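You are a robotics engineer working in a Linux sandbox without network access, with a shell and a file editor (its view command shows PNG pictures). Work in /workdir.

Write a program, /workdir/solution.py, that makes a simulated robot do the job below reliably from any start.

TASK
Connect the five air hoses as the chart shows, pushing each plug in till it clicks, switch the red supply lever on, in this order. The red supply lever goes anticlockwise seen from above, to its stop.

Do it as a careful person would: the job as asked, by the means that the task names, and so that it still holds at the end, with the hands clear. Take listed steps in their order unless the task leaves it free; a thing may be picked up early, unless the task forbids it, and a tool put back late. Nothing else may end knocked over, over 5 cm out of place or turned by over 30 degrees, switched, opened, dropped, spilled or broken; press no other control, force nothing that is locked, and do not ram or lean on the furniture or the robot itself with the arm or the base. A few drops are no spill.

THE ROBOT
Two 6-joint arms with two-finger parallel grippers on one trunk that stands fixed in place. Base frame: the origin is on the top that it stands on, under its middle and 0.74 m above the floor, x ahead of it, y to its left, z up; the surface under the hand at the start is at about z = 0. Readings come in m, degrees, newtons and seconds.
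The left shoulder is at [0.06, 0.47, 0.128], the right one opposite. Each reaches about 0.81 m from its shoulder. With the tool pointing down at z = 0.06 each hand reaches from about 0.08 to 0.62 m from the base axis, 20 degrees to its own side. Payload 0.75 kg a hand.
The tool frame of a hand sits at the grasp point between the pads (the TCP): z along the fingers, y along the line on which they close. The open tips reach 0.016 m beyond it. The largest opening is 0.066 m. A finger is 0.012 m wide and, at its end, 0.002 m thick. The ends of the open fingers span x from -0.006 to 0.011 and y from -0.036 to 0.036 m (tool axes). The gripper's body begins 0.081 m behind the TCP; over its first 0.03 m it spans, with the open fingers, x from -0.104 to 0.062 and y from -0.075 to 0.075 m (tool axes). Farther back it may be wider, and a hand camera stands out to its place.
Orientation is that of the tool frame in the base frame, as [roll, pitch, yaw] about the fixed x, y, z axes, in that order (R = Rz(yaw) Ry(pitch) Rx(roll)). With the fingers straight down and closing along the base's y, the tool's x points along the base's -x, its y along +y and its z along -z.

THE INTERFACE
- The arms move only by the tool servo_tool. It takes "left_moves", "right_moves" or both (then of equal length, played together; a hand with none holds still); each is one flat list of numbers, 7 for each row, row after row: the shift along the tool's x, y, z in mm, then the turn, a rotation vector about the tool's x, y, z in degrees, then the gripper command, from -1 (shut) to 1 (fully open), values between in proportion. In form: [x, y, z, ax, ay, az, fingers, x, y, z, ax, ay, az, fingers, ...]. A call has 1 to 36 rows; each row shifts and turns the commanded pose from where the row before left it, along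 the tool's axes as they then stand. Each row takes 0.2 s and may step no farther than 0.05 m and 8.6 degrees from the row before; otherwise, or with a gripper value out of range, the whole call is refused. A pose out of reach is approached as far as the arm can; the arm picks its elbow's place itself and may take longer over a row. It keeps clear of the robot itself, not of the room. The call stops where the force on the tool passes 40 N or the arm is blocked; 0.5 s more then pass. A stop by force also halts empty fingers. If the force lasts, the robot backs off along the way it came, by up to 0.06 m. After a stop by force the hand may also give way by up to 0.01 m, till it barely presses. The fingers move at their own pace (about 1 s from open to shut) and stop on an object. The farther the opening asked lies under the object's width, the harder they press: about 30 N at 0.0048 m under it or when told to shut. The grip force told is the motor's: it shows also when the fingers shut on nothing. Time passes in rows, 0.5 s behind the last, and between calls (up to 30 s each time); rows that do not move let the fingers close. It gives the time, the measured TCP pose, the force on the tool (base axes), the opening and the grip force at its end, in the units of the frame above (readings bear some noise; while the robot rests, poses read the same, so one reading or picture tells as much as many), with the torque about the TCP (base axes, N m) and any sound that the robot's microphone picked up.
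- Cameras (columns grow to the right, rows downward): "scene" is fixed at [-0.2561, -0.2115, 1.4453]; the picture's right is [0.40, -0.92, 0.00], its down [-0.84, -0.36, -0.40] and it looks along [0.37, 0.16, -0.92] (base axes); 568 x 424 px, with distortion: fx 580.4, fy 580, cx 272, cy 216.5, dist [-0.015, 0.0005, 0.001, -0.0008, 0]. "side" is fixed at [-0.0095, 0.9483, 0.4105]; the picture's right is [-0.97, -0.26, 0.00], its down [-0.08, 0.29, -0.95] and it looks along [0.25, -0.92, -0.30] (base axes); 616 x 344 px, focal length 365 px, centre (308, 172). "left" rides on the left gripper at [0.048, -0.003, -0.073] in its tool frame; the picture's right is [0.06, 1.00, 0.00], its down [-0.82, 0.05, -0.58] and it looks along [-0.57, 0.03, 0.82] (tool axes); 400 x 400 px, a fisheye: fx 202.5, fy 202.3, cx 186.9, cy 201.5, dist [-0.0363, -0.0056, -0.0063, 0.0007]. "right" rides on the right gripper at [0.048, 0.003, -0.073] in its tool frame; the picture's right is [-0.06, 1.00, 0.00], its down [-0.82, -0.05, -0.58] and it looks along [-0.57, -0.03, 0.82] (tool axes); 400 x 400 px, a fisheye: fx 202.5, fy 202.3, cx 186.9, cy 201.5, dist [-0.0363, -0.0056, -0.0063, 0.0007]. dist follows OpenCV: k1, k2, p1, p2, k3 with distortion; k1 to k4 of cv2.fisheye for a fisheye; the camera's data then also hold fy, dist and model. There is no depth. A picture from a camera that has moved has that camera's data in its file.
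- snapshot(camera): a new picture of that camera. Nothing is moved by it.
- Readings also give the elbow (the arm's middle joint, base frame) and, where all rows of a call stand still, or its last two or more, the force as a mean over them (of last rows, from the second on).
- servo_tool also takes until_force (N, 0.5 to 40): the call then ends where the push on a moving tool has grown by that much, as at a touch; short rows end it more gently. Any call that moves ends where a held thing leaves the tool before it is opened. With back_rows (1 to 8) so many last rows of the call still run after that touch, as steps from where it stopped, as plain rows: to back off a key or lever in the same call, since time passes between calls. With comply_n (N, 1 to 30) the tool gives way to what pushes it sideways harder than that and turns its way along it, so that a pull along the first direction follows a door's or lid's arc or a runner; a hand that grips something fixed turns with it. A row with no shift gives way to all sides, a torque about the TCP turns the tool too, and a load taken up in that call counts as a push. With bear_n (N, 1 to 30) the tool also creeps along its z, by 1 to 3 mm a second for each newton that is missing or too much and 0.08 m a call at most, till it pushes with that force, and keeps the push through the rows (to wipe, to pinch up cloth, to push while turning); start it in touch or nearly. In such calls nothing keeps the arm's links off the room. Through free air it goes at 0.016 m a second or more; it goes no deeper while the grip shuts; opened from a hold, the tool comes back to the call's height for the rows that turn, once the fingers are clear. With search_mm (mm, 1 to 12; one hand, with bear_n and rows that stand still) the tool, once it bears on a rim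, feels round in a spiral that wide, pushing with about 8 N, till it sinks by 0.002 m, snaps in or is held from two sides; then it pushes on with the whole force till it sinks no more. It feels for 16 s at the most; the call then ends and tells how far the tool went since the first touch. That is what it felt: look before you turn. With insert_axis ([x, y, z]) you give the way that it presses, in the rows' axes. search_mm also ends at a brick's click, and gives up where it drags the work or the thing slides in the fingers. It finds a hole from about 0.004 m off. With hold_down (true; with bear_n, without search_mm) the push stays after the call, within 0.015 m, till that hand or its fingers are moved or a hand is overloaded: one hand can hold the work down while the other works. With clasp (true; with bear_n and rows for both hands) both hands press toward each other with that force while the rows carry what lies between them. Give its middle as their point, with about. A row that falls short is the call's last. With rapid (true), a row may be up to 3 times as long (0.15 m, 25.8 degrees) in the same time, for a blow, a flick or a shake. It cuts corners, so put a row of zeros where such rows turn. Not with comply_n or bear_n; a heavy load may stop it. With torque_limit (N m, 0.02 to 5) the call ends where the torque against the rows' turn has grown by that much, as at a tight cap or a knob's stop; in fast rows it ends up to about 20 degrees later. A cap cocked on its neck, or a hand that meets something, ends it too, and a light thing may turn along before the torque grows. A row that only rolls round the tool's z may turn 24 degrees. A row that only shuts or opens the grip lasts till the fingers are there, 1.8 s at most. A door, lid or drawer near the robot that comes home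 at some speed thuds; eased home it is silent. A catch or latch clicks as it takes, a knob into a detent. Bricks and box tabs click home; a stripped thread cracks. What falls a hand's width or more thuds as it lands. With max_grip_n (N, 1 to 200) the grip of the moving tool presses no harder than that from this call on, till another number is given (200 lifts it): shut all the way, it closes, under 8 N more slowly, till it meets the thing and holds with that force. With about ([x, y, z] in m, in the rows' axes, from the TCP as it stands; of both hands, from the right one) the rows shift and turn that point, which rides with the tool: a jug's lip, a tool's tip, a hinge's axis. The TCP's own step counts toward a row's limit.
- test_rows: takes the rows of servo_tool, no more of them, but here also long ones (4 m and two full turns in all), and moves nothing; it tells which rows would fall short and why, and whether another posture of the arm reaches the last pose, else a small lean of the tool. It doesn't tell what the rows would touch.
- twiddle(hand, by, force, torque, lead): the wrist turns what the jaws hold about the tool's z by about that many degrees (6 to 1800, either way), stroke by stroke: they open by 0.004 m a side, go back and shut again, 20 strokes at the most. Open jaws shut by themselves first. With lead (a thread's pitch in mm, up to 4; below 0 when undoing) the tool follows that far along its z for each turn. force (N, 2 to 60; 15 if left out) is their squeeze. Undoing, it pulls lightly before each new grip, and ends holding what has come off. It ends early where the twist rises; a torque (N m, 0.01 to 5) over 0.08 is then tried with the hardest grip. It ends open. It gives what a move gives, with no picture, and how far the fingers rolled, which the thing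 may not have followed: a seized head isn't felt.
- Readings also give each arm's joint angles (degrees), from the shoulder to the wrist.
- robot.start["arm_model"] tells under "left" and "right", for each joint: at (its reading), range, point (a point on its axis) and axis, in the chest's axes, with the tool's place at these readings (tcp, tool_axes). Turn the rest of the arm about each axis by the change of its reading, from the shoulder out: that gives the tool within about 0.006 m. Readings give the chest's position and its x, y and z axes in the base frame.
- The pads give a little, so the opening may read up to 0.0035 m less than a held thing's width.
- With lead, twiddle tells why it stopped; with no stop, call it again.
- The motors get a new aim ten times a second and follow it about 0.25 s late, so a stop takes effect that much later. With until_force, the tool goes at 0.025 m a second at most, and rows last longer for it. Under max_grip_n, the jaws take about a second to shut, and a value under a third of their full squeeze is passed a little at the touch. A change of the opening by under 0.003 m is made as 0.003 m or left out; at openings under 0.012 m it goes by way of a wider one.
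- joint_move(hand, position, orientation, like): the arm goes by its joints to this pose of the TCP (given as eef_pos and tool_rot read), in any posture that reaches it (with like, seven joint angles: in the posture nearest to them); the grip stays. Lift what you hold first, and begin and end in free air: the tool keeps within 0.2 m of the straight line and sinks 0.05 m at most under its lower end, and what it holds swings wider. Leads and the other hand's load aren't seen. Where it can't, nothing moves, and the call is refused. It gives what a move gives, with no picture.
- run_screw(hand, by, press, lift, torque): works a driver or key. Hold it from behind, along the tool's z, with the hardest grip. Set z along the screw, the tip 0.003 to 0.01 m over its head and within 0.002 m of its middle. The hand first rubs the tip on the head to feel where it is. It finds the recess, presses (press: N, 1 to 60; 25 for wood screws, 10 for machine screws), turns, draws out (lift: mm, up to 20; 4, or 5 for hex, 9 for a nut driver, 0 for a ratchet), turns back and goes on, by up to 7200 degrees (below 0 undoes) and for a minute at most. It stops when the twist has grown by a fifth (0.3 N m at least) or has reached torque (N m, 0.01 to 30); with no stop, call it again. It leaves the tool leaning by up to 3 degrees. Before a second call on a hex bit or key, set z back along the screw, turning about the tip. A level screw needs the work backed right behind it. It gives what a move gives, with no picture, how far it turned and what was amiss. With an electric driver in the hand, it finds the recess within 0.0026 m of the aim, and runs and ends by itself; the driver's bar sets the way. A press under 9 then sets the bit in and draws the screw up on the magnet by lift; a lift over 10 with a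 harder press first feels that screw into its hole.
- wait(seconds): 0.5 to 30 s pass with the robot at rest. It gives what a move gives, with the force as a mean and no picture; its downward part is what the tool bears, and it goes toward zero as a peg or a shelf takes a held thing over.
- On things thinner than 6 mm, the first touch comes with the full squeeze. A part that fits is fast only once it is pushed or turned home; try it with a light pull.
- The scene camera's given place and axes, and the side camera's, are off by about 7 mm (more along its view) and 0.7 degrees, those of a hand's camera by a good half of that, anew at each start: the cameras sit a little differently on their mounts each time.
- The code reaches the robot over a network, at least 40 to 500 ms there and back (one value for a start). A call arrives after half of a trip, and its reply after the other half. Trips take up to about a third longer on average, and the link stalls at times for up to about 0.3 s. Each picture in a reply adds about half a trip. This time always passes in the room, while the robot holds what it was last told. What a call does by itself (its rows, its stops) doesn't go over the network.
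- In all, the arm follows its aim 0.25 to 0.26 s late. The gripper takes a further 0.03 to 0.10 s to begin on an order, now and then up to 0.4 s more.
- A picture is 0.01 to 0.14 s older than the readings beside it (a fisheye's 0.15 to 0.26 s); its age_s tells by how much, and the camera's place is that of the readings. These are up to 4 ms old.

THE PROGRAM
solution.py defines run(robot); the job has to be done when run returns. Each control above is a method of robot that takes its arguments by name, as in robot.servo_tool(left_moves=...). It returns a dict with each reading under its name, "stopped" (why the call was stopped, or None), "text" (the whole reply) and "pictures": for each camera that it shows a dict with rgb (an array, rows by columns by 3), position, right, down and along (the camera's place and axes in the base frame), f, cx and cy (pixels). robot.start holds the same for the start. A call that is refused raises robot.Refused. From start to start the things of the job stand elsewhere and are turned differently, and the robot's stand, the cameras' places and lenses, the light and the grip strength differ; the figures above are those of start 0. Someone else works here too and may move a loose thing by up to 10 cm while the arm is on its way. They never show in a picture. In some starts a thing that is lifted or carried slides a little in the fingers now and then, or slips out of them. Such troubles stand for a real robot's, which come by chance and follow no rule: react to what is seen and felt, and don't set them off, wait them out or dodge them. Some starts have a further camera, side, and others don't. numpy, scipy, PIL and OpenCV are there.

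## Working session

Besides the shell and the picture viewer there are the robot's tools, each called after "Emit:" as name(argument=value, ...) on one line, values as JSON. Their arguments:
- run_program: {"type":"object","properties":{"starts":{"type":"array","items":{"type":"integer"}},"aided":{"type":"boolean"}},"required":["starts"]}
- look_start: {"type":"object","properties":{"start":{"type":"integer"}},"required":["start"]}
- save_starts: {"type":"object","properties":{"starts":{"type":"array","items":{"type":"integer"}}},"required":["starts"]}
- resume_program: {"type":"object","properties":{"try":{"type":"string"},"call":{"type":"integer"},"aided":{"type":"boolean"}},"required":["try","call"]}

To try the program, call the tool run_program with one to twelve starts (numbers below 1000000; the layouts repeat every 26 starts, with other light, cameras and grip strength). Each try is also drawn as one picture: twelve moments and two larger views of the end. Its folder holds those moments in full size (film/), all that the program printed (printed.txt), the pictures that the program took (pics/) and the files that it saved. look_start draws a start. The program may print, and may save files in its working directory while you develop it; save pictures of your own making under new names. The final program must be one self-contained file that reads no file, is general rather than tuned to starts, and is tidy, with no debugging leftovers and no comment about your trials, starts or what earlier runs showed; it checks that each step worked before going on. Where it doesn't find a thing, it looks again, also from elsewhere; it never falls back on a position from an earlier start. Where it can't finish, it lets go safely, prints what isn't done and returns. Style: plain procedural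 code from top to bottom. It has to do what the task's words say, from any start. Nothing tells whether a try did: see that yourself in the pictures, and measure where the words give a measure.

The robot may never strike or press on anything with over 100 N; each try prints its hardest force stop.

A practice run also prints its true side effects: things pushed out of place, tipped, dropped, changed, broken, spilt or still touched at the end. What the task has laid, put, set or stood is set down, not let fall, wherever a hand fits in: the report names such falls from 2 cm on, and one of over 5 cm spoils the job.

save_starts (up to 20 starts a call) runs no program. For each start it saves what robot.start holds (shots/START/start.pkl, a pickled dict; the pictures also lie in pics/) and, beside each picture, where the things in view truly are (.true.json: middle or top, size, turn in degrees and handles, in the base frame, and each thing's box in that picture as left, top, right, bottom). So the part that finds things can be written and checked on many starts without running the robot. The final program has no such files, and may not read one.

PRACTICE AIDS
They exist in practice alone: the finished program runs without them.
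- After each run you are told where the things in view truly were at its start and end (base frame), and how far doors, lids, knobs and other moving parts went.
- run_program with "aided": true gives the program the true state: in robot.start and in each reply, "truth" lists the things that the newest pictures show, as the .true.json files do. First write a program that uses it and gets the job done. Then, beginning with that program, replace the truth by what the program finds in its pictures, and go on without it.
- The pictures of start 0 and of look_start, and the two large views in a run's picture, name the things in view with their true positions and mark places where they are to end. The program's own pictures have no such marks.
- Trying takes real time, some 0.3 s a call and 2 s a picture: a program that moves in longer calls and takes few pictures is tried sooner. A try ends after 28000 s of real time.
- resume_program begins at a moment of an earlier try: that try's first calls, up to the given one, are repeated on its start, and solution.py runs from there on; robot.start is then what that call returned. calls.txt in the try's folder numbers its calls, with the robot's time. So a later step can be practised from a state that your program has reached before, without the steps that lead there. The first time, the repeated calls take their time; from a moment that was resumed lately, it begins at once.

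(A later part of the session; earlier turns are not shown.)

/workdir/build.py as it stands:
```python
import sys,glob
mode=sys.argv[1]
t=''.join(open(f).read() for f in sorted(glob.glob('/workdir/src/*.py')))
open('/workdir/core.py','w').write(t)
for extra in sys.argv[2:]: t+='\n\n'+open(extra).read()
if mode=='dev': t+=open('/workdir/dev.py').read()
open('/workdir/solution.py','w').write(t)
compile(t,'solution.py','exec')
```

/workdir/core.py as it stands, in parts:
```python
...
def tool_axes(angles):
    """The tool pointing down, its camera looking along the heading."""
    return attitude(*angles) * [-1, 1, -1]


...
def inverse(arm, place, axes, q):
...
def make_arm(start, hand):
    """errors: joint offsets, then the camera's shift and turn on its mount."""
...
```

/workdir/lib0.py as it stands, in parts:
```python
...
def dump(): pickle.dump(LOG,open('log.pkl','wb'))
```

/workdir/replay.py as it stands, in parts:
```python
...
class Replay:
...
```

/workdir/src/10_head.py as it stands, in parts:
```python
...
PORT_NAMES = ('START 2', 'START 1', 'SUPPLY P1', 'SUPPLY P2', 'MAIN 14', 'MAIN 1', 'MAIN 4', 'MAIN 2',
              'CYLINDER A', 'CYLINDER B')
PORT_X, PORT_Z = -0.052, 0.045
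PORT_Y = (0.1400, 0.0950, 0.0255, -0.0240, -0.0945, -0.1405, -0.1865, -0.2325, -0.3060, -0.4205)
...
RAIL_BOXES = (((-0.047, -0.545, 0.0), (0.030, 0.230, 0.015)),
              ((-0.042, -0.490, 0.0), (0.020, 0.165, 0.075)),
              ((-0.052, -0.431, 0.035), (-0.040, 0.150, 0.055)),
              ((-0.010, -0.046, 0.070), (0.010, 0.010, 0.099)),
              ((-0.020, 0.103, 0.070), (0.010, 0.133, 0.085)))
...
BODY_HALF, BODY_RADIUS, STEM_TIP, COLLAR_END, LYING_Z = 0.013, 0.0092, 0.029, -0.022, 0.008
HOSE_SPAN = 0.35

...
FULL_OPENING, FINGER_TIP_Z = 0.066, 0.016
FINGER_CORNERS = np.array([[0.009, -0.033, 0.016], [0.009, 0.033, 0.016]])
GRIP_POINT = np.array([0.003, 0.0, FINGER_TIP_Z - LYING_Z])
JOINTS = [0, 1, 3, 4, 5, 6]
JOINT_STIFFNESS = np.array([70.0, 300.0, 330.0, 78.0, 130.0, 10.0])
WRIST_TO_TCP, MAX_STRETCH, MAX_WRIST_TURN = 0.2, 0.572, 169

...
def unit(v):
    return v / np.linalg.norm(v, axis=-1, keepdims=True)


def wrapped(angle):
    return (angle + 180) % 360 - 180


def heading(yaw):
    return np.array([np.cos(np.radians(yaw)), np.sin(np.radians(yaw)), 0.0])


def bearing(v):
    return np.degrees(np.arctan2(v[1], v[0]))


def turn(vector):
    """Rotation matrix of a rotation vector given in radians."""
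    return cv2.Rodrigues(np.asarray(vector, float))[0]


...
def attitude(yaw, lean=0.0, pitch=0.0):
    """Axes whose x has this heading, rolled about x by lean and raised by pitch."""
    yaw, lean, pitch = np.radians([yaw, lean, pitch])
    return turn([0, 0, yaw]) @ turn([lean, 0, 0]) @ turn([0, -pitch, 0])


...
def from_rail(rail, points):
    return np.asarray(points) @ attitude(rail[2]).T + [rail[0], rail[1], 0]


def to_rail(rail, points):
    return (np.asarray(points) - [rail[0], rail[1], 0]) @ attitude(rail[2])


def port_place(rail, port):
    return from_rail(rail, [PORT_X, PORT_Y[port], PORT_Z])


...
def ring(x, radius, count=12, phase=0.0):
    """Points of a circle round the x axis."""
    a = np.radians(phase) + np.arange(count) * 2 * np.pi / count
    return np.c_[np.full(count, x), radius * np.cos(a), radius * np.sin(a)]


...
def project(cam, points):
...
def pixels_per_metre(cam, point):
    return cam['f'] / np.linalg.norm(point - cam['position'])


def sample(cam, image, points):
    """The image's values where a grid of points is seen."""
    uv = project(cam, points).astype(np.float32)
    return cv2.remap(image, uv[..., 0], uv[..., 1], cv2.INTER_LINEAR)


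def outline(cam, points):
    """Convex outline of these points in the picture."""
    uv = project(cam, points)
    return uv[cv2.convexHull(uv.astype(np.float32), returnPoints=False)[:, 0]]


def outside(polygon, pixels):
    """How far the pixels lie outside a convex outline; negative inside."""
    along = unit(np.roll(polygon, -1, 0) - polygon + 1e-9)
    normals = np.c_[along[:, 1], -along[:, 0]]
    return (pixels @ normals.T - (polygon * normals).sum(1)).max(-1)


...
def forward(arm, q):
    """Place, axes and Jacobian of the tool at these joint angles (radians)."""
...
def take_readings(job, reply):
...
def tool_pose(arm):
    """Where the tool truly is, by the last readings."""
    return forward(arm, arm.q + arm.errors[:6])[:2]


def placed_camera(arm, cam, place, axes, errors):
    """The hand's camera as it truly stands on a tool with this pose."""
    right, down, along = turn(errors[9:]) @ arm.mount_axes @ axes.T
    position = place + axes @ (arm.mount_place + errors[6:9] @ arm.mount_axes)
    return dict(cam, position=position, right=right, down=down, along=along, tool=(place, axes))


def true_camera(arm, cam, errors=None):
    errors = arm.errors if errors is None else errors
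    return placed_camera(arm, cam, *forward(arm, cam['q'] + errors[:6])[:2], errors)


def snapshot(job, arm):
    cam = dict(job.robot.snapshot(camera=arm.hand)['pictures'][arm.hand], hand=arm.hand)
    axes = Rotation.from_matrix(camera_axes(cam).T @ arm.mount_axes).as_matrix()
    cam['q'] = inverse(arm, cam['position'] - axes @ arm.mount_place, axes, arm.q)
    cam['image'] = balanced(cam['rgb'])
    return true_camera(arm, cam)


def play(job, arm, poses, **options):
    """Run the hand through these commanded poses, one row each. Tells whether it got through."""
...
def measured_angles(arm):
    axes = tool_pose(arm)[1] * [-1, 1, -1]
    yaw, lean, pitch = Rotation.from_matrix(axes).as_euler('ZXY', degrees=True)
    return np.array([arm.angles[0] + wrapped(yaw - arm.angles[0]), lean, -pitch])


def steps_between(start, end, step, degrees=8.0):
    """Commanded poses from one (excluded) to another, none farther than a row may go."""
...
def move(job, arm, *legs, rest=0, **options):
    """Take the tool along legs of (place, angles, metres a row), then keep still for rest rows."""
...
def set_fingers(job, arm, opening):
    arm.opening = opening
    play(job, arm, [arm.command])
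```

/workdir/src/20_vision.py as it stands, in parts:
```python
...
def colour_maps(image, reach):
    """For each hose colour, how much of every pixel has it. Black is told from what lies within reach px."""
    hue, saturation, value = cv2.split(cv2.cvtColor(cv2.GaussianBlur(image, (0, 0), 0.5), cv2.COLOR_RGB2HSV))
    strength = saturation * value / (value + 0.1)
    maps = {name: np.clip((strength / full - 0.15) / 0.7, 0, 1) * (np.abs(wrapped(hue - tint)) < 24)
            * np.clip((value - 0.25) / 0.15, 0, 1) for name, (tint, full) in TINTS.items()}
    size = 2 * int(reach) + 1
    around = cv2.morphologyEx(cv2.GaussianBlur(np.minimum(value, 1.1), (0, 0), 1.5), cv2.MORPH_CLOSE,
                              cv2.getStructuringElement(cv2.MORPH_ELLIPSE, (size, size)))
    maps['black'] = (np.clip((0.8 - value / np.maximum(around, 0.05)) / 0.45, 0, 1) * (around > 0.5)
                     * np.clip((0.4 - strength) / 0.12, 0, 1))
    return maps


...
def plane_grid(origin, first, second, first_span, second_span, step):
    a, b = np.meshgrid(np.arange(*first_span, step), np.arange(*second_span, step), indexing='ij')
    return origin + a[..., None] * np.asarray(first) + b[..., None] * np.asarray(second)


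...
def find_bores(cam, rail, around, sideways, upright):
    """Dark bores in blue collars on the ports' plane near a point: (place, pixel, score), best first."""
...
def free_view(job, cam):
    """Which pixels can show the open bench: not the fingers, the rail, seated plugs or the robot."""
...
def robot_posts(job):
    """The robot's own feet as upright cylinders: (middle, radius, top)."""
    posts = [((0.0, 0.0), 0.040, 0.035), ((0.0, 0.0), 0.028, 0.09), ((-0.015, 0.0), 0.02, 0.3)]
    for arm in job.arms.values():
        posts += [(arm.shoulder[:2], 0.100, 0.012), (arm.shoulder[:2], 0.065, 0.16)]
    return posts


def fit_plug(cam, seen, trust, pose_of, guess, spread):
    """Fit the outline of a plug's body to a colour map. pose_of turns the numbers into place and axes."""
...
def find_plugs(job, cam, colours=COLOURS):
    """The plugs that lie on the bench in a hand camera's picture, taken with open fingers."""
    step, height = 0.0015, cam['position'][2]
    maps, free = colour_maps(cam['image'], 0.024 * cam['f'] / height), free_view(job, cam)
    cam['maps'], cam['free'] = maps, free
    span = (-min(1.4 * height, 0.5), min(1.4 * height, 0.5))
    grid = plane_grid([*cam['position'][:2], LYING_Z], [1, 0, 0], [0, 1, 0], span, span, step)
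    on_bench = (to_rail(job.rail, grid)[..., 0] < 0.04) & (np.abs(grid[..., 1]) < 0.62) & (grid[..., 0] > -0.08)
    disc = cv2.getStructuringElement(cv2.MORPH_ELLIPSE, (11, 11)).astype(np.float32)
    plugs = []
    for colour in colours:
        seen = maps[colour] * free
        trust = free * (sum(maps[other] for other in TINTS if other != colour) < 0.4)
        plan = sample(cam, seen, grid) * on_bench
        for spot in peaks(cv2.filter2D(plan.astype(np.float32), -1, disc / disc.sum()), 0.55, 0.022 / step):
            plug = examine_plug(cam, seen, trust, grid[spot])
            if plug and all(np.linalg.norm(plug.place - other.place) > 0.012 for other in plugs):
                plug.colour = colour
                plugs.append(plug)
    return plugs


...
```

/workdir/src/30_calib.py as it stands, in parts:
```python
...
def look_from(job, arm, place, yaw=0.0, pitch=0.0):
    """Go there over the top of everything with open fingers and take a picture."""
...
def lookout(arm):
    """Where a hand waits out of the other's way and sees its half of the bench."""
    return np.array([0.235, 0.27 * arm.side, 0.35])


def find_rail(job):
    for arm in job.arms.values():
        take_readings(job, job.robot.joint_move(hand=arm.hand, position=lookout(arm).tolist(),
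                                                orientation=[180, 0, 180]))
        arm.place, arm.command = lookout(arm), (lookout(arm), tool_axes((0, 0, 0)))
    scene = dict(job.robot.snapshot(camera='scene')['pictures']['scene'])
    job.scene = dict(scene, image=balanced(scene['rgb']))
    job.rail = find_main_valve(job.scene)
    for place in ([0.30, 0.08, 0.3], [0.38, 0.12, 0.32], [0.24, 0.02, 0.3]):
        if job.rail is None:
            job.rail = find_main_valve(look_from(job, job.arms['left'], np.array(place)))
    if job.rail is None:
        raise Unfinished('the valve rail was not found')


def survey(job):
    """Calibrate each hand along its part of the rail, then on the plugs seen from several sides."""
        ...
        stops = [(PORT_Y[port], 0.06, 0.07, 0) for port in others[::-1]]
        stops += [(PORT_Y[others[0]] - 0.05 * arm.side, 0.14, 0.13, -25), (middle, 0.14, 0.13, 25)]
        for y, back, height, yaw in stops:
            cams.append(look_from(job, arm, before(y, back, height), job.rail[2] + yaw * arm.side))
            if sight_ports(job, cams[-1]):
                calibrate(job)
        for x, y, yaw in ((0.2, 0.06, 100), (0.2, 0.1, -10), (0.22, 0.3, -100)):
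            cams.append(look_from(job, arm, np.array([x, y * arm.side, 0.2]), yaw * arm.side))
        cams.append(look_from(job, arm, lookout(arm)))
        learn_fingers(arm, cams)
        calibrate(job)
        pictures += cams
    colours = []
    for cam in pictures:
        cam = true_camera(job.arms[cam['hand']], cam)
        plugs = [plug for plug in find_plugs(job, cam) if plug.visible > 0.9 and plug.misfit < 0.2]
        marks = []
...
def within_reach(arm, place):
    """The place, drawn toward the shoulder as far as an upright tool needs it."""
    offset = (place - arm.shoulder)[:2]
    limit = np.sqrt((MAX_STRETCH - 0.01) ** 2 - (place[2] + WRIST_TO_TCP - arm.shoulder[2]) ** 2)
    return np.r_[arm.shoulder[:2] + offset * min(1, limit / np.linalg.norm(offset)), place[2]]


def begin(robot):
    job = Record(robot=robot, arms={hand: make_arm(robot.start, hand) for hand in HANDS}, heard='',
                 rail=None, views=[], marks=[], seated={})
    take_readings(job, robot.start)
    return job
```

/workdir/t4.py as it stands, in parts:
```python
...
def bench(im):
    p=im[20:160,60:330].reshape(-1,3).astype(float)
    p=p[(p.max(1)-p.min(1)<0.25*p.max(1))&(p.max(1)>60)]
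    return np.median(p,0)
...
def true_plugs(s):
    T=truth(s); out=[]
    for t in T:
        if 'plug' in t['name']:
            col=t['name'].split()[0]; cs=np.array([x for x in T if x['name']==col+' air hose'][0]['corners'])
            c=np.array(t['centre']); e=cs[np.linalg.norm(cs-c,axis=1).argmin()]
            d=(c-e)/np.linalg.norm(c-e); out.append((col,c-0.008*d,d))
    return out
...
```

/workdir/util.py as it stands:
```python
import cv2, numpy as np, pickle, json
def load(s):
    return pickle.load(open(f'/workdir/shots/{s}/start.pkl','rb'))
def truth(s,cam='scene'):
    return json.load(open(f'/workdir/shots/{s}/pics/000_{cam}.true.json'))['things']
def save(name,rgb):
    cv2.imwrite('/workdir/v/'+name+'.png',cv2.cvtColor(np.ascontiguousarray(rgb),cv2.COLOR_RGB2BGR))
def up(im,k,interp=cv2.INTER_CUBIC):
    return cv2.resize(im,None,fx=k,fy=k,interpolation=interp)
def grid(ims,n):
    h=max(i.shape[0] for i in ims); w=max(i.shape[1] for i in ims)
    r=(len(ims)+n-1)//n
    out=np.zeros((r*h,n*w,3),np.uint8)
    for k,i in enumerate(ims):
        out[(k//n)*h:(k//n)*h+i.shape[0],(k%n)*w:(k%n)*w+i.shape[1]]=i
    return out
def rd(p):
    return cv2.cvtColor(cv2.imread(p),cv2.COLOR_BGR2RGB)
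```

View /workdir/v/a.png

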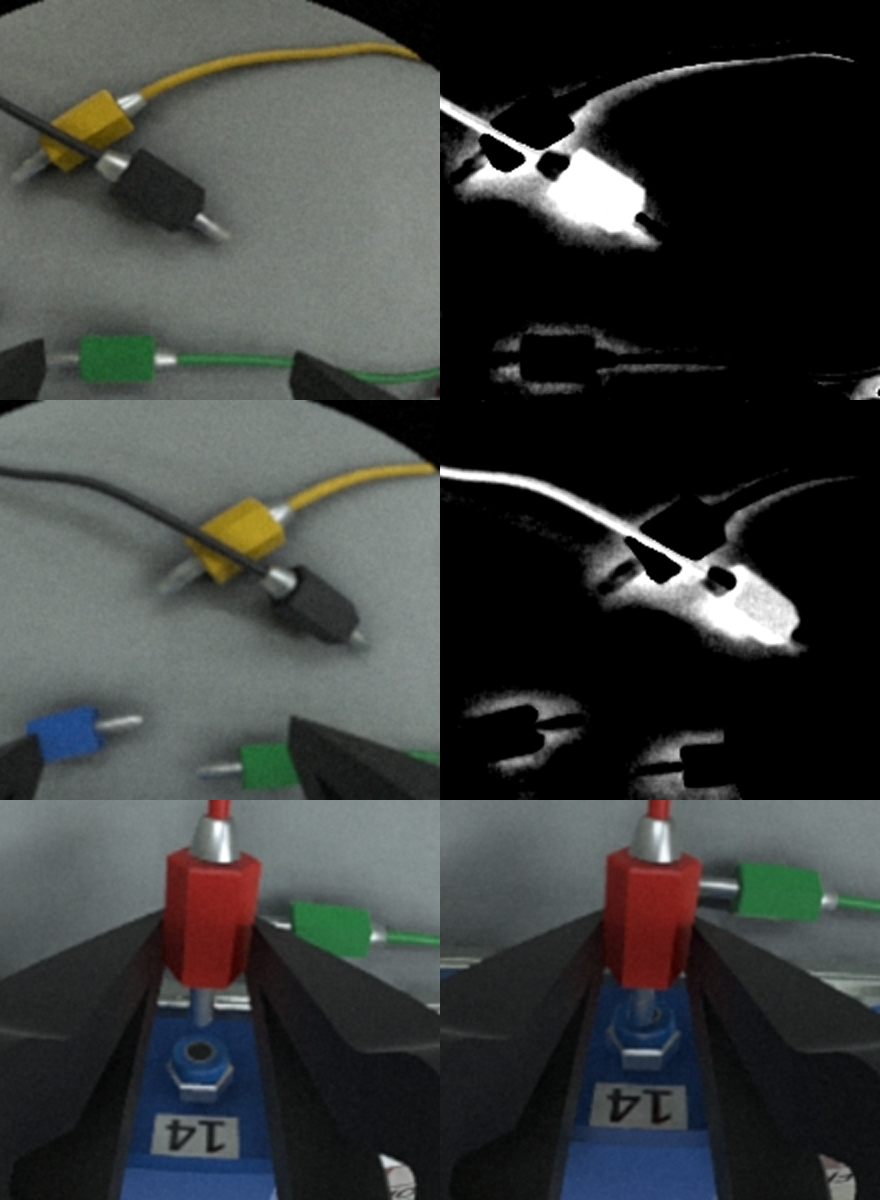

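```bash
cd /workdir && cat > t11.py <<'EOF'
import sys; from util import *; from replay import *; from core import *
from t4 import true_plugs
np.set_printoptions(precision=2,suppress=True,linewidth=200)
for f in sys.argv[1:]:
    s=int(f.split('start')[1])%26
    r=Replay(f); job=begin(r); find_rail(job); pics=survey(job)
    pickle.dump((pics,{k:v for k,v in vars(job).items() if k!='robot'}),open(f'j{s}.pkl','wb'))
    for i,c in enumerate(pics):
        c=true_camera(job.arms[c['hand']],c); free=free_view(job,c); v=c['image'].mean(2)
        for k,P,d in true_plugs(s):
            if k!='black': continue
            m=min(job.marks,key=lambda m:np.linalg.norm(m-P)); 
            if np.linalg.norm(m-P)<0.012: P=m
            A=attitude(bearing(d)); body=P+np.vstack([ring(x, BODY_RADIUS, 6) for x in (-BODY_HALF, BODY_HALF)])@A.T
            u=project(c,P).astype(int)
            if not(20<u[0]<380 and 20<u[1]<380) or not free[u[1],u[0]] or np.linalg.norm(P-c['position'])>0.3: continue
            o=outline(c,body); px=np.mgrid[u[0]-20:u[0]+20,u[1]-20:u[1]+20].reshape(2,-1).T; dd=outside(o,px)/pixels_per_metre(c,P)*1000; vv=v[px[:,1],px[:,0]]
            print(s,i,'in',np.percentile(vv[dd<-2],[10,50,90]),'2-4',np.percentile(vv[(dd>2)&(dd<4)],[10,50,90]),'4-8',np.percentile(vv[(dd>4)&(dd<8)],[10,50,90]))
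EOF
python3 t11.py 009_start0 009_start3 009_start5 009_start12 2>&1 | awk 'NR%2==0'
```

```text
0 1 in [0.18 0.32 0.35] 2-4 [0.55 0.84 0.9 ] 4-8 [0.88 0.91 0.96]
0 6 in [0.24 0.29 0.32] 2-4 [0.52 0.67 0.8 ] 4-8 [0.51 0.73 0.85]
0 10 in [0.25 0.57 0.78] 2-4 [0.44 0.85 1.09] 4-8 [0.55 0.86 1.16]
0 12 in [0.26 0.29 0.32] 2-4 [0.46 0.7  0.82] 4-8 [0.51 0.81 0.91]
0 14 in [0.27 0.41 0.51] 2-4 [0.51 0.75 0.97] 4-8 [0.47 0.79 1.06]
0 17 in [0.23 0.27 0.29] 2-4 [0.54 0.65 0.8 ] 4-8 [0.61 0.71 0.8 ]
3 1 in [0.24 0.28 0.32] 2-4 [0.47 0.69 0.82] 4-8 [0.62 0.77 0.86]
3 6 in [0.25 0.3  0.34] 2-4 [0.47 0.65 0.77] 4-8 [0.44 0.73 0.88]
3 10 in [0.21 0.34 0.96] 2-4 [0.45 0.73 0.94] 4-8 [0.51 0.82 1.01]
3 13 in [0.23 0.27 0.43] 2-4 [0.27 0.65 0.82] 4-8 [0.29 0.77 0.93]
3 14 in [0.23 0.32 0.84] 2-4 [0.24 0.62 0.74] 4-8 [0.27 0.74 0.87]
3 16 in [0.29 0.32 0.79] 2-4 [0.45 0.66 0.8 ] 4-8 [0.46 0.74 0.85]
5 5 in [0.2  0.25 0.28] 2-4 [0.52 0.61 0.66] 4-8 [0.55 0.61 0.7 ]
5 10 in [0.21 0.27 0.32] 2-4 [0.18 0.59 0.71] 4-8 [0.2  0.67 0.78]
5 12 in [0.13 0.4  0.94] 2-4 [0.43 0.81 1.03] 4-8 [0.48 0.89 1.07]
5 13 in [0.23 0.26 0.63] 2-4 [0.54 0.66 0.82] 4-8 [0.63 0.79 0.85]
5 17 in [0.26 0.27 0.3 ] 2-4 [0.48 0.63 0.8 ] 4-8 [0.51 0.72 0.84]
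12 1 in [0.2  0.3  0.32] 2-4 [0.41 0.64 0.7 ] 4-8 [0.61 0.68 0.72]
12 6 in [0.17 0.32 0.35] 2-4 [0.42 0.58 0.73] 4-8 [0.48 0.61 0.78]
12 10 in [0.24 0.49 0.62] 2-4 [0.57 0.75 0.94] 4-8 [0.7  0.8  0.98]
12 12 in [0.27 0.29 0.75] 2-4 [0.53 0.72 0.92] 4-8 [0.49 0.87 1.  ]
12 14 in [0.23 0.32 0.37] 2-4 [0.57 0.69 0.87] 4-8 [0.49 0.75 0.93]
12 16 in [0.23 0.36 0.39] 2-4 [0.57 0.7  0.85] 4-8 [0.6  0.74 0.91]
```

```bash
cd /workdir && python3 -c "
from util import *
import numpy as np
s=load(0); m=s['arm_model']['left']
for k,v in m.items(): print(k,v)
print(s['text'])
from core import *
for st in range(0,26,3):
    s=load(st); print(st, s['chest position'], s['arm_model']['left']['point'][1], s['arm_model']['right']['point'][1], s['left_eef_pos'], s['right_eef_pos'])
a=make_arm(load(0),'left'); q=a.model_q
np.set_printoptions(precision=1,suppress=True)
for p,an in (((0.235,0.27,0.35),(0,0,0)),((0.3,0.25,0.26),(0,0,-20)),((0.3,0.3,0.22),(0,0,-20)),((0.12,0.28,0.016),(0,0,0)),((0.2,0.45,0.016),(0,0,0)),((0.2,0.45,0.1),(90,0,10)),((0.354,-0.017,0.05),(0,0,10))):
    q=inverse(a,np.array(p),tool_axes(an),q); print(p,an,np.degrees(q))
"
```

```text
at [48.94, -5.19, 0.0, 78.95, 0.1, 107.06, 48.81]
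range [[-175.0, 175.0], [-104.0, 70.0], [0.0, 0.0], [2.0, 178.0], [-175.0, 175.0], [-105.0, 126.0], [-175.0, 175.0]]
point [[0.06, 0.47, -0.048], [0.06, 0.47, 0.0], [0.06, 0.47, 0.0], [0.0811, 0.4457, 0.3042], [0.2073, 0.3009, 0.3601], [0.2703, 0.2285, 0.3881], [0.2692, 0.2296, 0.2833]]
axis [[0.0, 0.0, -1.0], [0.754, 0.6569, 0.0], [0.0, 0.0, 0.0], [0.754, 0.6569, 0.0], [-0.6307, 0.724, -0.2796], [0.7543, 0.6565, -0.0017], [0.0107, -0.0097, 0.9999]]
slides [False, False, False, False, False, False, False]
tcp [0.2683, 0.2305, 0.1883]
tool_axes [[-0.9999, 0.0019, 0.0099], [0.002, 1.0, 0.0097], [-0.0099, 0.0097, -0.9999]]
time: 0.0
left_eef_pos: [0.2682, 0.2306, 0.3163]
left_tool_rot: [179.4, -0.6, 179.9]
left_ft_force: [0.2, -0.3, -0.5]
left_torque: [0.01, 0.03, 0.01]
left_gripper_width: 0.066
left_gripper_force: 0.0
left_joint angles: [48.9, -5.2, 0.0, 79.0, 0.1, 107.1, 48.8]
left_elbow: [0.0812, 0.446, 0.4322]
right_eef_pos: [0.3009, -0.4703, 0.3248]
right_tool_rot: [-179.9, -0.7, -179.9]
right_ft_force: [-0.4, 0.2, -0.3]
right_torque: [0.0, -0.02, 0.0]
right_gripper_width: 0.066
right_gripper_force: 0.1
right_joint angles: [0.0, -19.1, 0.0, 90.9, -0.1, 108.9, -0.2]
right_elbow: [0.0181, -0.4698, 0.4311]
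chest position: [-0.0001, 0.0, 0.1282]
chest axes: [[1.0, 0.0, 0.0], [0.0, 1.0, 0.0], [0.0, 0.0, 1.0]]
0 [-0.0001, 0.0, 0.1282] [0.06, 0.47, 0.0] [0.06, -0.47, 0.0] [0.2682, 0.2306, 0.3163] [0.3009, -0.4703, 0.3248]
3 [-0.0001, 0.0001, 0.1279] [0.06, 0.47, 0.0] [0.06, -0.47, 0.0] [0.2672, 0.1094, 0.315] [0.2621, -0.121, 0.3156]
6 [0.0001, 0.0001, 0.128] [0.06, 0.47, 0.0] [0.06, -0.47, 0.0] [0.289, 0.2051, 0.3159] [0.3007, -0.4702, 0.3252]
9 [-0.0, -0.0001, 0.1279] [0.06, 0.47, 0.0] [0.06, -0.47, 0.0] [0.267, 0.2328, 0.3164] [0.3005, -0.47, 0.3251]
12 [0.0, -0.0, 0.1279] [0.06, 0.47, 0.0] [0.06, -0.47, 0.0] [0.2804, 0.2151, 0.3159] [0.3006, -0.4697, 0.325]
15 [-0.0002, 0.0001, 0.128] [0.06, 0.47, 0.0] [0.06, -0.47, 0.0] [0.2929, 0.1983, 0.3162] [0.3006, -0.4702, 0.3249]
18 [-0.0, -0.0001, 0.1281] [0.06, 0.47, 0.0] [0.06, -0.47, 0.0] [0.2615, 0.1229, 0.315] [0.2624, -0.1207, 0.3149]
21 [-0.0001, 0.0001, 0.128] [0.06, 0.47, 0.0] [0.06, -0.47, 0.0] [0.2878, 0.2056, 0.3159] [0.3005, -0.4702, 0.3251]
24 [0.0, 0.0001, 0.128] [0.06, 0.47, 0.0] [0.06, -0.47, 0.0] [0.2998, 0.1881, 0.3157] [0.301, -0.4701, 0.3251]
(0.235, 0.27, 0.35) (0, 0, 0) [ 48.8 -13.3  80.5   0.  112.8  48.8]
(0.3, 0.25, 0.26) (0, 0, -20) [ 35.5   3.9  81.4  12.3 110.7  38.2]
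(0.3, 0.3, 0.22) (0, 0, -20) [ 28.9  -1.2  95.4   9.8 103.4  29.6]
(0.12, 0.28, 0.016) (0, 0, 0) [ 72.4 -12.5 149.1   0.1  43.4  72.3]
(0.2, 0.45, 0.016) (0, 0, 0) [  8.1 -25.1 159.3   0.   45.8   8.1]
(0.2, 0.45, 0.1) (90, 0, 10) [ 21.3 -36.2 147.5  -9.7  72.6 114.5]
(0.354, -0.017, 0.05) (0, 0, 10) [62.  45.5 53.9 -9.  76.  63.7]
```

```bash
cd /workdir && python3 - <<'EOF'
import re
p='src/20_vision.py'; t=open(p).read()
t=t.replace("""np.clip((0.8 - value / np.maximum(around, 0.05)) / 0.45, 0, 1) * (around > 0.5)""","""np.clip((0.68 - value / np.sqrt(np.maximum(around, 0.05))) / 0.26, 0, 1) * (around > 0.45)""")
t=t.replace("""    cam['maps'], cam['free'] = maps, free
""","""    cam['maps'], cam['free'] = maps, free
    things = np.minimum(sum(maps.values()), 1) * free
""")
t=t.replace("""                plug.colour = colour
""","""                plug.colour = colour
                plug.clutter = clutter_round(cam, plug, things, things - seen)
""")
t+='''

NEAR_PLUG = plane_grid(np.zeros(3), [1, 0, 0], [0, 1, 0], (-0.03, 0.0305), (-0.04, 0.0405), 0.001)


def clutter_round(cam, plug, things, foreign):
    """What lies on NEAR_PLUG besides the plug itself: hoses count 1, other plugs 5."""
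    x, y = NEAR_PLUG[..., 0], NEAR_PLUG[..., 1]
    grid = plug.place + NEAR_PLUG @ attitude(plug.yaw).T
    own = (np.abs(y) < BODY_RADIUS + 0.003) & (x < BODY_HALF + 0.004) | (np.abs(y) < 0.005)
    clutter = np.where(own, sample(cam, foreign, grid), sample(cam, things, grid - [0, 0, 0.004]))
    solid = cv2.morphologyEx((clutter > 0.5).astype(np.uint8), cv2.MORPH_OPEN, np.ones((8, 8)))
    return clutter + 4 * solid


def finger_points(opening, side):
    """Points on one finger's hull, in the tool frame."""
    return np.array([[0.0025 + front * min(0.0065 + 0.31 * up, 0.024),
                      side * (opening / 2 + outer * min(0.002 + 0.36 * up, 0.017)), FINGER_TIP_Z - up]
                     for up in (0, 0.008, 0.016, 0.026, 0.038, 0.05, 0.075) for front in (-1, 1) for outer in (0, 1)])


def held_axes(numbers):
    """A held plug's axes in the tool frame, for its yaw and for the tool's pitch that would level it."""
    return (attitude(numbers[3], 0, -numbers[4]).T * [-1, 1, -1]).T


def see_held_plug(arm, cam, held):
    """Bring the plug's pose in the fingers up to date. Tells whether the plug was seen there."""
    on_tool = placed_camera(arm, cam, np.zeros(3), np.eye(3), arm.errors)
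    seen = colour_maps(cam['image'], 45)[held.colour]
    trust = np.ones_like(seen)
    if held.colour == 'black':
        for side in (-1, 1):
            hull = outline(on_tool, finger_points(2 * BODY_RADIUS - 0.003, side)[:24] + [0.001, 0, 0.001])
            cv2.fillConvexPoly(trust, np.round(hull).astype(np.int32), 0)
    numbers = held.numbers
    for spread in (0.008, 0.003):
        numbers, misfit = fit_plug(on_tool, seen, trust, lambda n: (n[:3], held_axes(n)),
                                   np.r_[numbers[:2], held.numbers[2:]], np.array([spread, 0.001, 0.0003, 1.0, 0.6]))
    held.numbers, held.misfit = numbers, misfit
    return misfit < 0.3


def stem_tip(arm, held):
    place, axes = tool_pose(arm)
    return place + axes @ (held.numbers[:3] + STEM_TIP * held_axes(held.numbers)[:, 0])
'''
open(p,'w').write(t)
EOF
cat > src/40_plan.py <<'EOF'


# ---------------------------------------------------------------- planning a grasp

HAND_BODY = np.array([[x, y, z] for x in (-0.104, -0.05, 0.0, 0.062) for y in (-0.075, -0.03, 0.03, 0.075)
                      for z in (-0.081, -0.14)] + [[x, y, -0.064] for x in (0.03, 0.07) for y in (-0.022, 0.022)])


def hand_points(opening):
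    return np.vstack([finger_points(opening, -1), finger_points(opening, 1), HAND_BODY])


def seated_box(port):
    low = np.array([PORT_X + COLLAR_END - BODY_HALF, PORT_Y[port] - BODY_RADIUS, PORT_Z - BODY_RADIUS])
    return low, np.array([PORT_X, PORT_Y[port] + BODY_RADIUS, PORT_Z + BODY_RADIUS])


def rail_clearance(job, points):
    """How near the points come to the rail and the plugs seated in it."""
    boxes = np.array(list(RAIL_BOXES) + [seated_box(port) for port in job.seated])
    local = to_rail(job.rail, points)[:, None]
    beyond = np.maximum(boxes[:, 0] - local, local - boxes[:, 1])
    return (np.linalg.norm(np.maximum(beyond, 0), axis=2) + np.minimum(beyond.max(2), 0)).min()


def robot_clearance(job, points):
    return min(np.maximum(np.linalg.norm(points[:, :2] - middle, axis=1) - radius, points[:, 2] - top).min()
               for middle, radius, top in robot_posts(job))


def reach_left(arm, place, angles):
    """How much farther the arm could stretch at this pose; below zero where it cannot get there."""
    wrist = place - WRIST_TO_TCP * tool_axes(angles)[:, 2] - arm.shoulder
    if abs(angles[0] - bearing(wrist)) > MAX_WRIST_TURN or np.hypot(*wrist[:2]) < 0.13 or abs(bearing(wrist)) > 140:
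        return -1.0
    return MAX_STRETCH - np.linalg.norm(wrist)


def grip_place(place, angles):
    """Where the tool stands when it holds a plug lying there, with the lower fingertip on the bench."""
    axes = tool_axes(angles)
    height = -(FINGER_ENDS @ axes[2]).min()
    along = (LYING_Z - height - axes[2, 0] * GRIP_X) / axes[2, 2]
    return np.r_[place[:2], LYING_Z] - axes @ [GRIP_X, 0, along]


def seating_lean(job, arm, port, pitch):
    """The least lean with which this arm reaches the port holding a plug at this pitch, or None."""
    for lean in (0, 5, 10, 15):
        angles = (job.rail[2], -lean * arm.side, pitch)
        if reach_left(arm, port_place(job.rail, port) - 0.01 * heading(job.rail[2]), angles) > 0.012:
            return -lean * arm.side
    return None


def clutter_cost(plug, opening, skew):
    """How much of other things the fingers would land on or sweep in."""
    local = NEAR_PLUG @ attitude(skew)
    x, y = np.abs(local[..., 0]), np.abs(local[..., 1])
    swept = (x < 0.011) & (y < opening / 2 + 0.004)
    brushed = (x < 0.014) & (y < opening / 2 + 0.009) & (plug.clutter > 2)
    return plug.clutter[swept | brushed].sum() / 30


def grasps(job, arm, plug, end, port=None):
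    """The ways in which this arm can take the plug, cheapest first; with a port, only those that can seat it.

    end is 1 for the hose's left end and -1 for its right one. A grasp's yaw is the plug's heading counted
    so that turning it to zero bends the hose into a plain U.
    """
    yaw = job.rail[2] + 120 * end + wrapped(plug.yaw - job.rail[2] - 120 * end)
    pitches = (10, 0, 20) if port is not None else (10, 0, -15, 20)
    found = []
    for pitch in pitches:
        seat_lean = 0 if port is None else seating_lean(job, arm, port, pitch)
        if seat_lean is None:
            continue
        for offset in ((0,) if port is not None else (0, -180, 180, -360, 360)):
            for skew in (0, -10, 10, -20, 20):
                for lean in (0, -12, 12) + ((-24, 24) if port is None else ()):
                    angles = np.array([yaw + offset + skew, lean, pitch])
                    place = grip_place(plug.place, angles)
                    reach = min(reach_left(arm, place + [0, 0, up], angles) for up in (0, 0.06))
                    if reach < 0.004:
                        continue
                    cost = (abs(pitch - 10) / 25 + abs(seat_lean) / 15 + (skew / 15) ** 2 + (lean / 12) ** 2
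                            + 0.3 * (offset != 0) + max(0.02 - reach, 0) * 40)
                    for opening in (0.038, 0.031, 0.026):
                        if opening < 0.024 + 0.0006 * abs(skew):
                            continue
                        found.append(Record(arm=arm, angles=angles, place=place, opening=opening, yaw=yaw,
                                            reversed=offset % 360 != 0, port=port, plug=plug,
                                            cost=cost + (0.038 - opening) ** 2 / 0.00015, skew=skew))
    found.sort(key=lambda grasp: grasp.cost)
    best, clutter = [], {}
    for grasp in found:
        if best and grasp.cost > best[0].cost + 1.5:
            break
        points = grasp.place + hand_points(grasp.opening) @ tool_axes(grasp.angles).T
        room = min(rail_clearance(job, points), robot_clearance(job, points) - 0.008)
        if room > 0.002:
            key = grasp.opening, grasp.skew
            if key not in clutter:
                clutter[key] = clutter_cost(plug, *key)
            grasp.clutter = clutter[key]
            grasp.cost += grasp.clutter + max(0.008 - room, 0) * 200
            best = sorted(best + [grasp], key=lambda other: other.cost)
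    return best
EOF
cat > src/50_act.py <<'EOF'


# ---------------------------------------------------------------- picking and seating

UP = np.array([0.0, 0.0, 1.0])
CARRY_Z, HOVER_Z, CRUISE_Z = 0.058, 0.075, 0.15


def stand_still(arm):
    """Take the pose that the hand has come to as its commanded one."""
    arm.command = forward(arm, arm.q)[:2]
    arm.place, arm.angles = tool_pose(arm)[0], measured_angles(arm)


def travel(job, arm, place, angles):
    """Go there over the top of everything, and round the arm's own base."""
    place, angles = np.array(place, float), np.array(angles, float)
    legs = []
    if np.linalg.norm((place - arm.place)[:2]) > 0.04 or np.abs(angles - arm.angles).max() > 25:
        height = max(CRUISE_Z, min(place[2], arm.place[2]))
        start, end = (within_reach(arm, np.r_[at[:2], max(at[2], height)]) for at in (arm.place, place))
        legs.append((start, arm.angles, 0.045))
        (near, first), (far, last) = ((np.hypot(*(at - arm.shoulder)[:2]), bearing(at - arm.shoulder)) for at in (start, end))
        for t in (0.25, 0.5, 0.75, 1.0):
            at = arm.shoulder + (near + (far - near) * t) * heading(first + (last - first) * t)
            legs.append(([at[0], at[1], start[2] + (end[2] - start[2]) * t], arm.angles + (angles - arm.angles) * t, 0.045))
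    return move(job, arm, *legs, (place, angles, 0.03), rest=2)


def park(job, arm):
    if np.linalg.norm(arm.place - lookout(arm)) > 0.01:
        arm.opening = FULL_OPENING
        travel(job, arm, lookout(arm), (0, 0, LOOKOUT_PITCH))


def other_arm(job, arm):
    return job.arms['right' if arm.hand == 'left' else 'left']


def look_closer(job, grasp):
    """The plug as seen from just above it, following it if it has been moved; None if it is gone."""
    arm, plug = grasp.arm, grasp.plug
    park(job, other_arm(job, arm))
    arm.opening = FULL_OPENING
    for height in (HOVER_Z, 0.17):
        place = grasp.place + UP * (height - grasp.place[2])
        if rail_clearance(job, place + hand_points(FULL_OPENING) @ tool_axes(grasp.angles).T) < 0.015:
            place[2] = max(place[2], 0.125)
        travel(job, arm, place, grasp.angles)
        seen = find_plugs(job, snapshot(job, arm), [plug.colour])
        seen = [other for other in seen if np.linalg.norm(other.place - plug.place) < 0.13]
        if seen:
            return min(seen, key=lambda other: np.linalg.norm(other.place - plug.place))
    return None


def lowest_tip(arm):
    place, axes = tool_pose(arm)
    return (place + (FINGER_ENDS + np.sign(FINGER_ENDS) * [0, max(arm.width / 2 - BODY_RADIUS, 0), 0]) @ axes.T)[:, 2].min()


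def pick(job, grasp):
    """Take the plug from the bench and lift it. Gives what is known of it in the fingers, or None."""
    arm, angles = grasp.arm, grasp.angles
    way = tool_axes(angles)[:, 2] * [1, 1, 0] * (abs(angles[1]) > 5) - UP
    arm.opening = grasp.opening
    travel(job, arm, grasp.place - way * 0.055, angles)
    above = grasp.place - way * 0.026
    move(job, arm, (above, angles, 0.015), rest=2)
    goal = grasp.place + np.clip(above - tool_pose(arm)[0], -0.008, 0.008) - 0.002 * UP
    move(job, arm, (goal, angles, 0.009), rest=2)
    if lowest_tip(arm) > 0.002:
        move(job, arm, (goal - min(lowest_tip(arm), 0.005) * UP, angles, 0.005), rest=2)
    gap = lowest_tip(arm)
    print('   down', (tool_pose(arm)[0] - grasp.place).round(4), 'gap %.4f' % gap, arm.force)
    held = None
    if gap < 0.0065:
        set_fingers(job, arm, 0.0)
        place, axes = tool_pose(arm)
        depth = (axes.T @ (grasp.plug.place - place + UP * min(lowest_tip(arm), 0.0015)))[2]
        print('   width', arm.width, 'depth %.4f' % depth)
        if 0.0125 < arm.width < 0.021:
            held = Record(colour=grasp.plug.colour, numbers=np.array([GRIP_X, 0, depth, 0, angles[2]]), grasp=grasp)
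        else:
            set_fingers(job, arm, grasp.opening)
    move(job, arm, (grasp.place - way * (CARRY_Z - grasp.place[2]), angles, 0.015), rest=1)
    return held if held and holding(arm) else None


def holding(arm):
    return arm.width > 0.0125


def hose_needed(job, port, place, yaw):
    """The length of hose from the plug seated in a port to a plug with this pose."""
    anchor = port_place(job.rail, port) + (COLLAR_END - BODY_HALF) * heading(job.rail[2])
    chord = (place + COLLAR_END * heading(yaw) - anchor)[:2]
    bends = np.radians(np.abs([wrapped(bearing(chord) - job.rail[2] - 180), wrapped(bearing(chord) - yaw)]))
    return np.linalg.norm(chord) + BEND_RADIUS * (bends - np.sin(bends)).sum()


def carry(job, held, place, angles):
    """Carry the plug there, out round the front of the hoses that hang from the rail."""
    arm, start = held.grasp.arm, to_rail(job.rail, held.grasp.arm.place)
    end = to_rail(job.rail, place)
    anchors = [port for port, colour in job.seated.items() if colour == held.colour]
    legs = []
    for t in np.linspace(0, 1, 6)[:-1] if abs(end[1] - start[1]) > 0.03 else [0.5]:
        y = start[1] + (end[1] - start[1]) * min(t / 0.8, 1)
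        now = arm.angles + (angles - arm.angles) * t
        passed = [port for port, colour in job.seated.items()
                  if colour != held.colour and abs(PORT_Y[port] - y) < 0.12]
        straight = start[0] + (end[0] - start[0]) * t
        for x in np.arange(min(LANE_X if passed else straight, straight), PORT_X - 0.05, 0.005):
            at = from_rail(job.rail, [x, y, CARRY_Z])
            points = at + hand_points(0.02) @ tool_axes(now).T
            plug_yaw = now[0] + 180 * held.grasp.reversed
            if (robot_clearance(job, points) > 0.025 and rail_clearance(job, points) > 0.01 and reach_left(arm, at, now) > 0
                    and all(hose_needed(job, port, at, plug_yaw) < HOSE_LENGTH - 0.02 for port in anchors)):
                legs.append((at, now, 0.025))
                break
    return move(job, arm, *legs, (place, angles, 0.02), rest=2) and holding(arm)


def seating_angles(job, held):
    return np.array([job.rail[2] - held.numbers[3], seating_lean(job, held.grasp.arm, held.grasp.port, held.grasp.angles[2]),
                     held.numbers[4]])


def line_up(job, held, goal, lag, tolerance):
    """Run the stem's tip up to the goal, always the same way so that the joints trail alike.

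    lag, what the command must lead by, is improved in place.
    """
    arm, axis = held.grasp.arm, heading(job.rail[2])
    angles = seating_angles(job, held)
    place = goal - tool_axes(angles) @ (held.numbers[:3] + STEM_TIP * held_axes(held.numbers)[:, 0])
    for _ in range(6):
        if not move(job, arm, (place + lag - 0.03 * axis, angles, 0.02), (place + lag, angles, 0.01), rest=2):
            return False
        error = goal - stem_tip(arm, held)
        print('   line', (error * 1000).round(1), (lag * 1000).round(1))
        if np.abs(error @ attitude(job.rail[2]) * [0.4, 1, 1]).max() < tolerance:
            break
        lag += np.clip(error, -0.008, 0.008) * 0.9
    return holding(arm)


def find_mouth(job, cam, port):
    """The middle of the port's mouth, corrected across the line of sight by the picture."""
    expected = port_place(job.rail, port)
    for place, _, score in find_bores(cam, job.rail, expected, 0.008, 0.008)[:1]:
        sight = unit(place - cam['position'])
        return cam['position'] + sight * (sight @ (expected - cam['position']))
    return None


def push_home(job, held, mouth):
    """Feed the stem into the mouth and push until it clicks. Tells whether it did."""
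    arm, axis = held.grasp.arm, heading(job.rail[2])
    (place, axes), begun = arm.command, (stem_tip(arm, held) - mouth) @ axis
    job.heard = ''

    def press(depth, force):
        """The joints are springs: command them as far beyond as the force bends them."""
        at, _, jacobian = forward(arm, arm.q + arm.errors[:6])
        wrench = np.r_[force * axis, np.cross(stem_tip(arm, held) - at, force * axis)]
        joints = jacobian.T @ wrench / JOINT_STIFFNESS
        give = jacobian @ joints
        pose = place + (depth - begun) * axis + give[:3], turn(give[3:]) @ axes
        done = play(job, arm, steps_between(arm.command, pose, 0.004 if force == 0 else 0.012) + [pose] * 2)
        off = (stem_tip(arm, held) - mouth) @ attitude(job.rail[2])
        print('   press %.1f %d' % (depth * 1000, force), (off * 1000).round(1), arm.force, job.heard, done)
        return off[0], done

    depth, going = press(0.009, 0)
    for force in (3, 6, 9, 12, 15, 18, 21, 24, 27, 30):
        if 'snap' in job.heard or not going or not holding(arm) or force > 6 and depth < 0.004:
            break
        depth, going = press(max(depth, 0.004), force)
    stand_still(arm)
    return 'snap' in job.heard


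def seat(job, held):
    """Put the held plug into its port. Tells whether it clicked home."""
    arm, port, axis = held.grasp.arm, held.grasp.port, heading(job.rail[2])
    mouth, lag = port_place(job.rail, port), np.array([0.0, 0.0, 0.004])
    if not carry(job, held, mouth - 0.085 * axis + 0.012 * UP, seating_angles(job, held)):
        return False
    if not line_up(job, held, mouth - 0.02 * axis, lag, 0.003):
        return False
    cam = snapshot(job, arm)
    if not see_held_plug(arm, cam, held):
        return False
    seen = find_mouth(job, cam, port)
    print('   held', (held.numbers[:3] * 1000).round(1), held.numbers[3:].round(1), 'misfit %.2f' % held.misfit,
          'mouth', None if seen is None else ((seen - mouth) * 1000).round(1))
    check_truth(job, held)
    mouth = mouth if seen is None else seen
    for sideways, up in ((0, 0), (0, -2.5), (0, 2.5), (2.5, 0), (-2.5, 0)):
        aim = mouth + attitude(job.rail[2]) @ [0, sideways / 1000, up / 1000]
        if not line_up(job, held, aim - 0.005 * axis, lag, 0.0008):
            return False
        if push_home(job, held, aim):
            job.seated[port] = held.colour
            return True
    return False


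def let_go(job, arm):
    stand_still(arm)
    set_fingers(job, arm, 0.03)
    move(job, arm, (arm.place + 0.07 * UP, arm.angles, 0.015))
EOF
python3 - <<'EOF'
p='/workdir/src/10_head.py'; t=open(p).read()
t=t.replace("GRIP_POINT = np.array([0.003, 0.0, FINGER_TIP_Z - LYING_Z])","FINGER_ENDS = np.array([[x, y, FINGER_TIP_Z] for x in (-0.004, 0.009) for y in (-0.0102, 0.0102)])\nGRIP_X = 0.003")
t=t.replace("HOSE_SPAN = 0.35","HOSE_LENGTH, BEND_RADIUS = 0.335, 0.03\nLANE_X = PORT_X - 0.21\nLOOKOUT_PITCH = -18")
t=t.replace("MAX_WRIST_TURN = 0.2, 0.572, 169","MAX_WRIST_TURN = 0.2, 0.578, 167")
open(p,'w').write(t)
p='/workdir/src/30_calib.py'; t=open(p).read()
t=t.replace("return np.array([0.235, 0.27 * arm.side, 0.35])","return np.array([0.27, 0.26 * arm.side, 0.28])")
t=t.replace("cams.append(look_from(job, arm, lookout(arm)))","cams.append(look_from(job, arm, lookout(arm), 0, LOOKOUT_PITCH))")
t=t.replace("""        take_readings(job, job.robot.joint_move(hand=arm.hand, position=lookout(arm).tolist(),
                                                orientation=[180, 0, 180]))
        arm.place, arm.command = lookout(arm), (lookout(arm), tool_axes((0, 0, 0)))
""","""        move(job, arm, ([0.24, 0.33 * arm.side, 0.33], (0, 0, 0), 0.045))
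""")
open(p,'w').write(t)
EOF
cat > exp.py <<'EOF'
def true_plugs(job):
    out=[]; T=job.robot.truth or []
    for t in T:
        if 'plug' in t['name']:
            col=t['name'].split()[0]; h=[x for x in T if x['name']==col+' air hose']
            c=np.array(t['centre'])
            if h:
                cs=np.array(h[0]['corners']); e=cs[np.linalg.norm(cs-c,axis=1).argmin()]; d=unit(c-e)
            else: d=np.array([1.,0,0])
            out.append((col,c-0.008*d,d))
    return out
def check_truth(job,held):
    T=job.robot.truth
    if not T: return
    lever=[t for t in T if 'lever' in t['name']]
    if lever: job.pivot=np.array(lever[0]['pivot'])
    place,axes=tool_pose(held.grasp.arm); est=place+axes@held.numbers[:3]; d=axes@held_axes(held.numbers)[:,0]
    c=[(np.linalg.norm(P-est),i) for i,(k,P,_) in enumerate(true_plugs(job)) if k==held.colour]
    if not c: return
    _,P,D=true_plugs(job)[min(c)[1]]
    print('   TRUTH est-true rel rail',((to_rail(job.rail,est)-(P-job.pivot*[1,1,0]))*1000).round(1),'dir est',d.round(2),'true',D.round(2))
def run(robot):
    job=begin(robot); job.pivot=np.array([t for t in robot.truth if 'lever' in t['name']][0]['pivot'])
    find_rail(job); survey(job)
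    W={'green':(1,2),'blue':(3,5),'yellow':(0,4),'red':(6,8),'black':(7,9)}
    for colour in ('green','blue','yellow','red','black'):
      for attempt in range(3):
        ports=[p for p in W[colour] if p not in job.seated]
        if not ports: break
        for arm in job.arms.values(): park(job,arm)
        seen=[]
        for arm in job.arms.values(): seen+=find_plugs(job,snapshot(job,arm),[colour])
        seen.sort(key=lambda p:-p.sharpness); plugs=[]
        for p in seen:
            if all(np.linalg.norm(p.place-o.place)>0.03 for o in plugs): plugs.append(p)
        print(colour,[(p.place[:2].round(3).tolist(),round(p.yaw)) for p in plugs])
        opts=[]
        for p in plugs:
            port=ports[0] if len(ports)==1 else ports[int(p.yaw<0)]
            end=1 if port==W[colour][0] else -1
            for arm in job.arms.values():
                for g in grasps(job,arm,p,end,port)[:1]: g.end=end; opts.append(g)
        if not opts: print(' no grasp'); break
        g=min(opts,key=lambda g:g.cost)
        p=look_closer(job,g)
        if p is None: print(' lost'); continue
        gs=grasps(job,g.arm,p,g.end,g.port)
        if not gs: print(' no grasp close'); continue
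        g=gs[0]; print(' grasp',g.arm.hand,PORT_NAMES[g.port],p.place.round(3),g.angles.round(0),g.opening,'cost %.1f clutter %.1f'%(g.cost,g.clutter))
        held=pick(job,g)
        if held:
            ok=see_held_plug(g.arm,snapshot(job,g.arm),held)
            print('   lifted',(held.numbers[:3] * 1000).round(1), held.numbers[3:].round(1), 'misfit %.2f' % held.misfit); check_truth(job,held)
            ok=seat(job,held); print(' seated',ok)
            let_go(job,g.arm)
    for arm in job.arms.values(): park(job,arm); snapshot(job,arm)
    robot.snapshot(camera='scene')
    for k,P,D in true_plugs(job): print(k,((P-job.pivot*[1,1,0])*1000).round(1),D.round(2))
EOF
python3 build.py dev exp.py && python3 -c "
import core"
```

```text
(no output)
```

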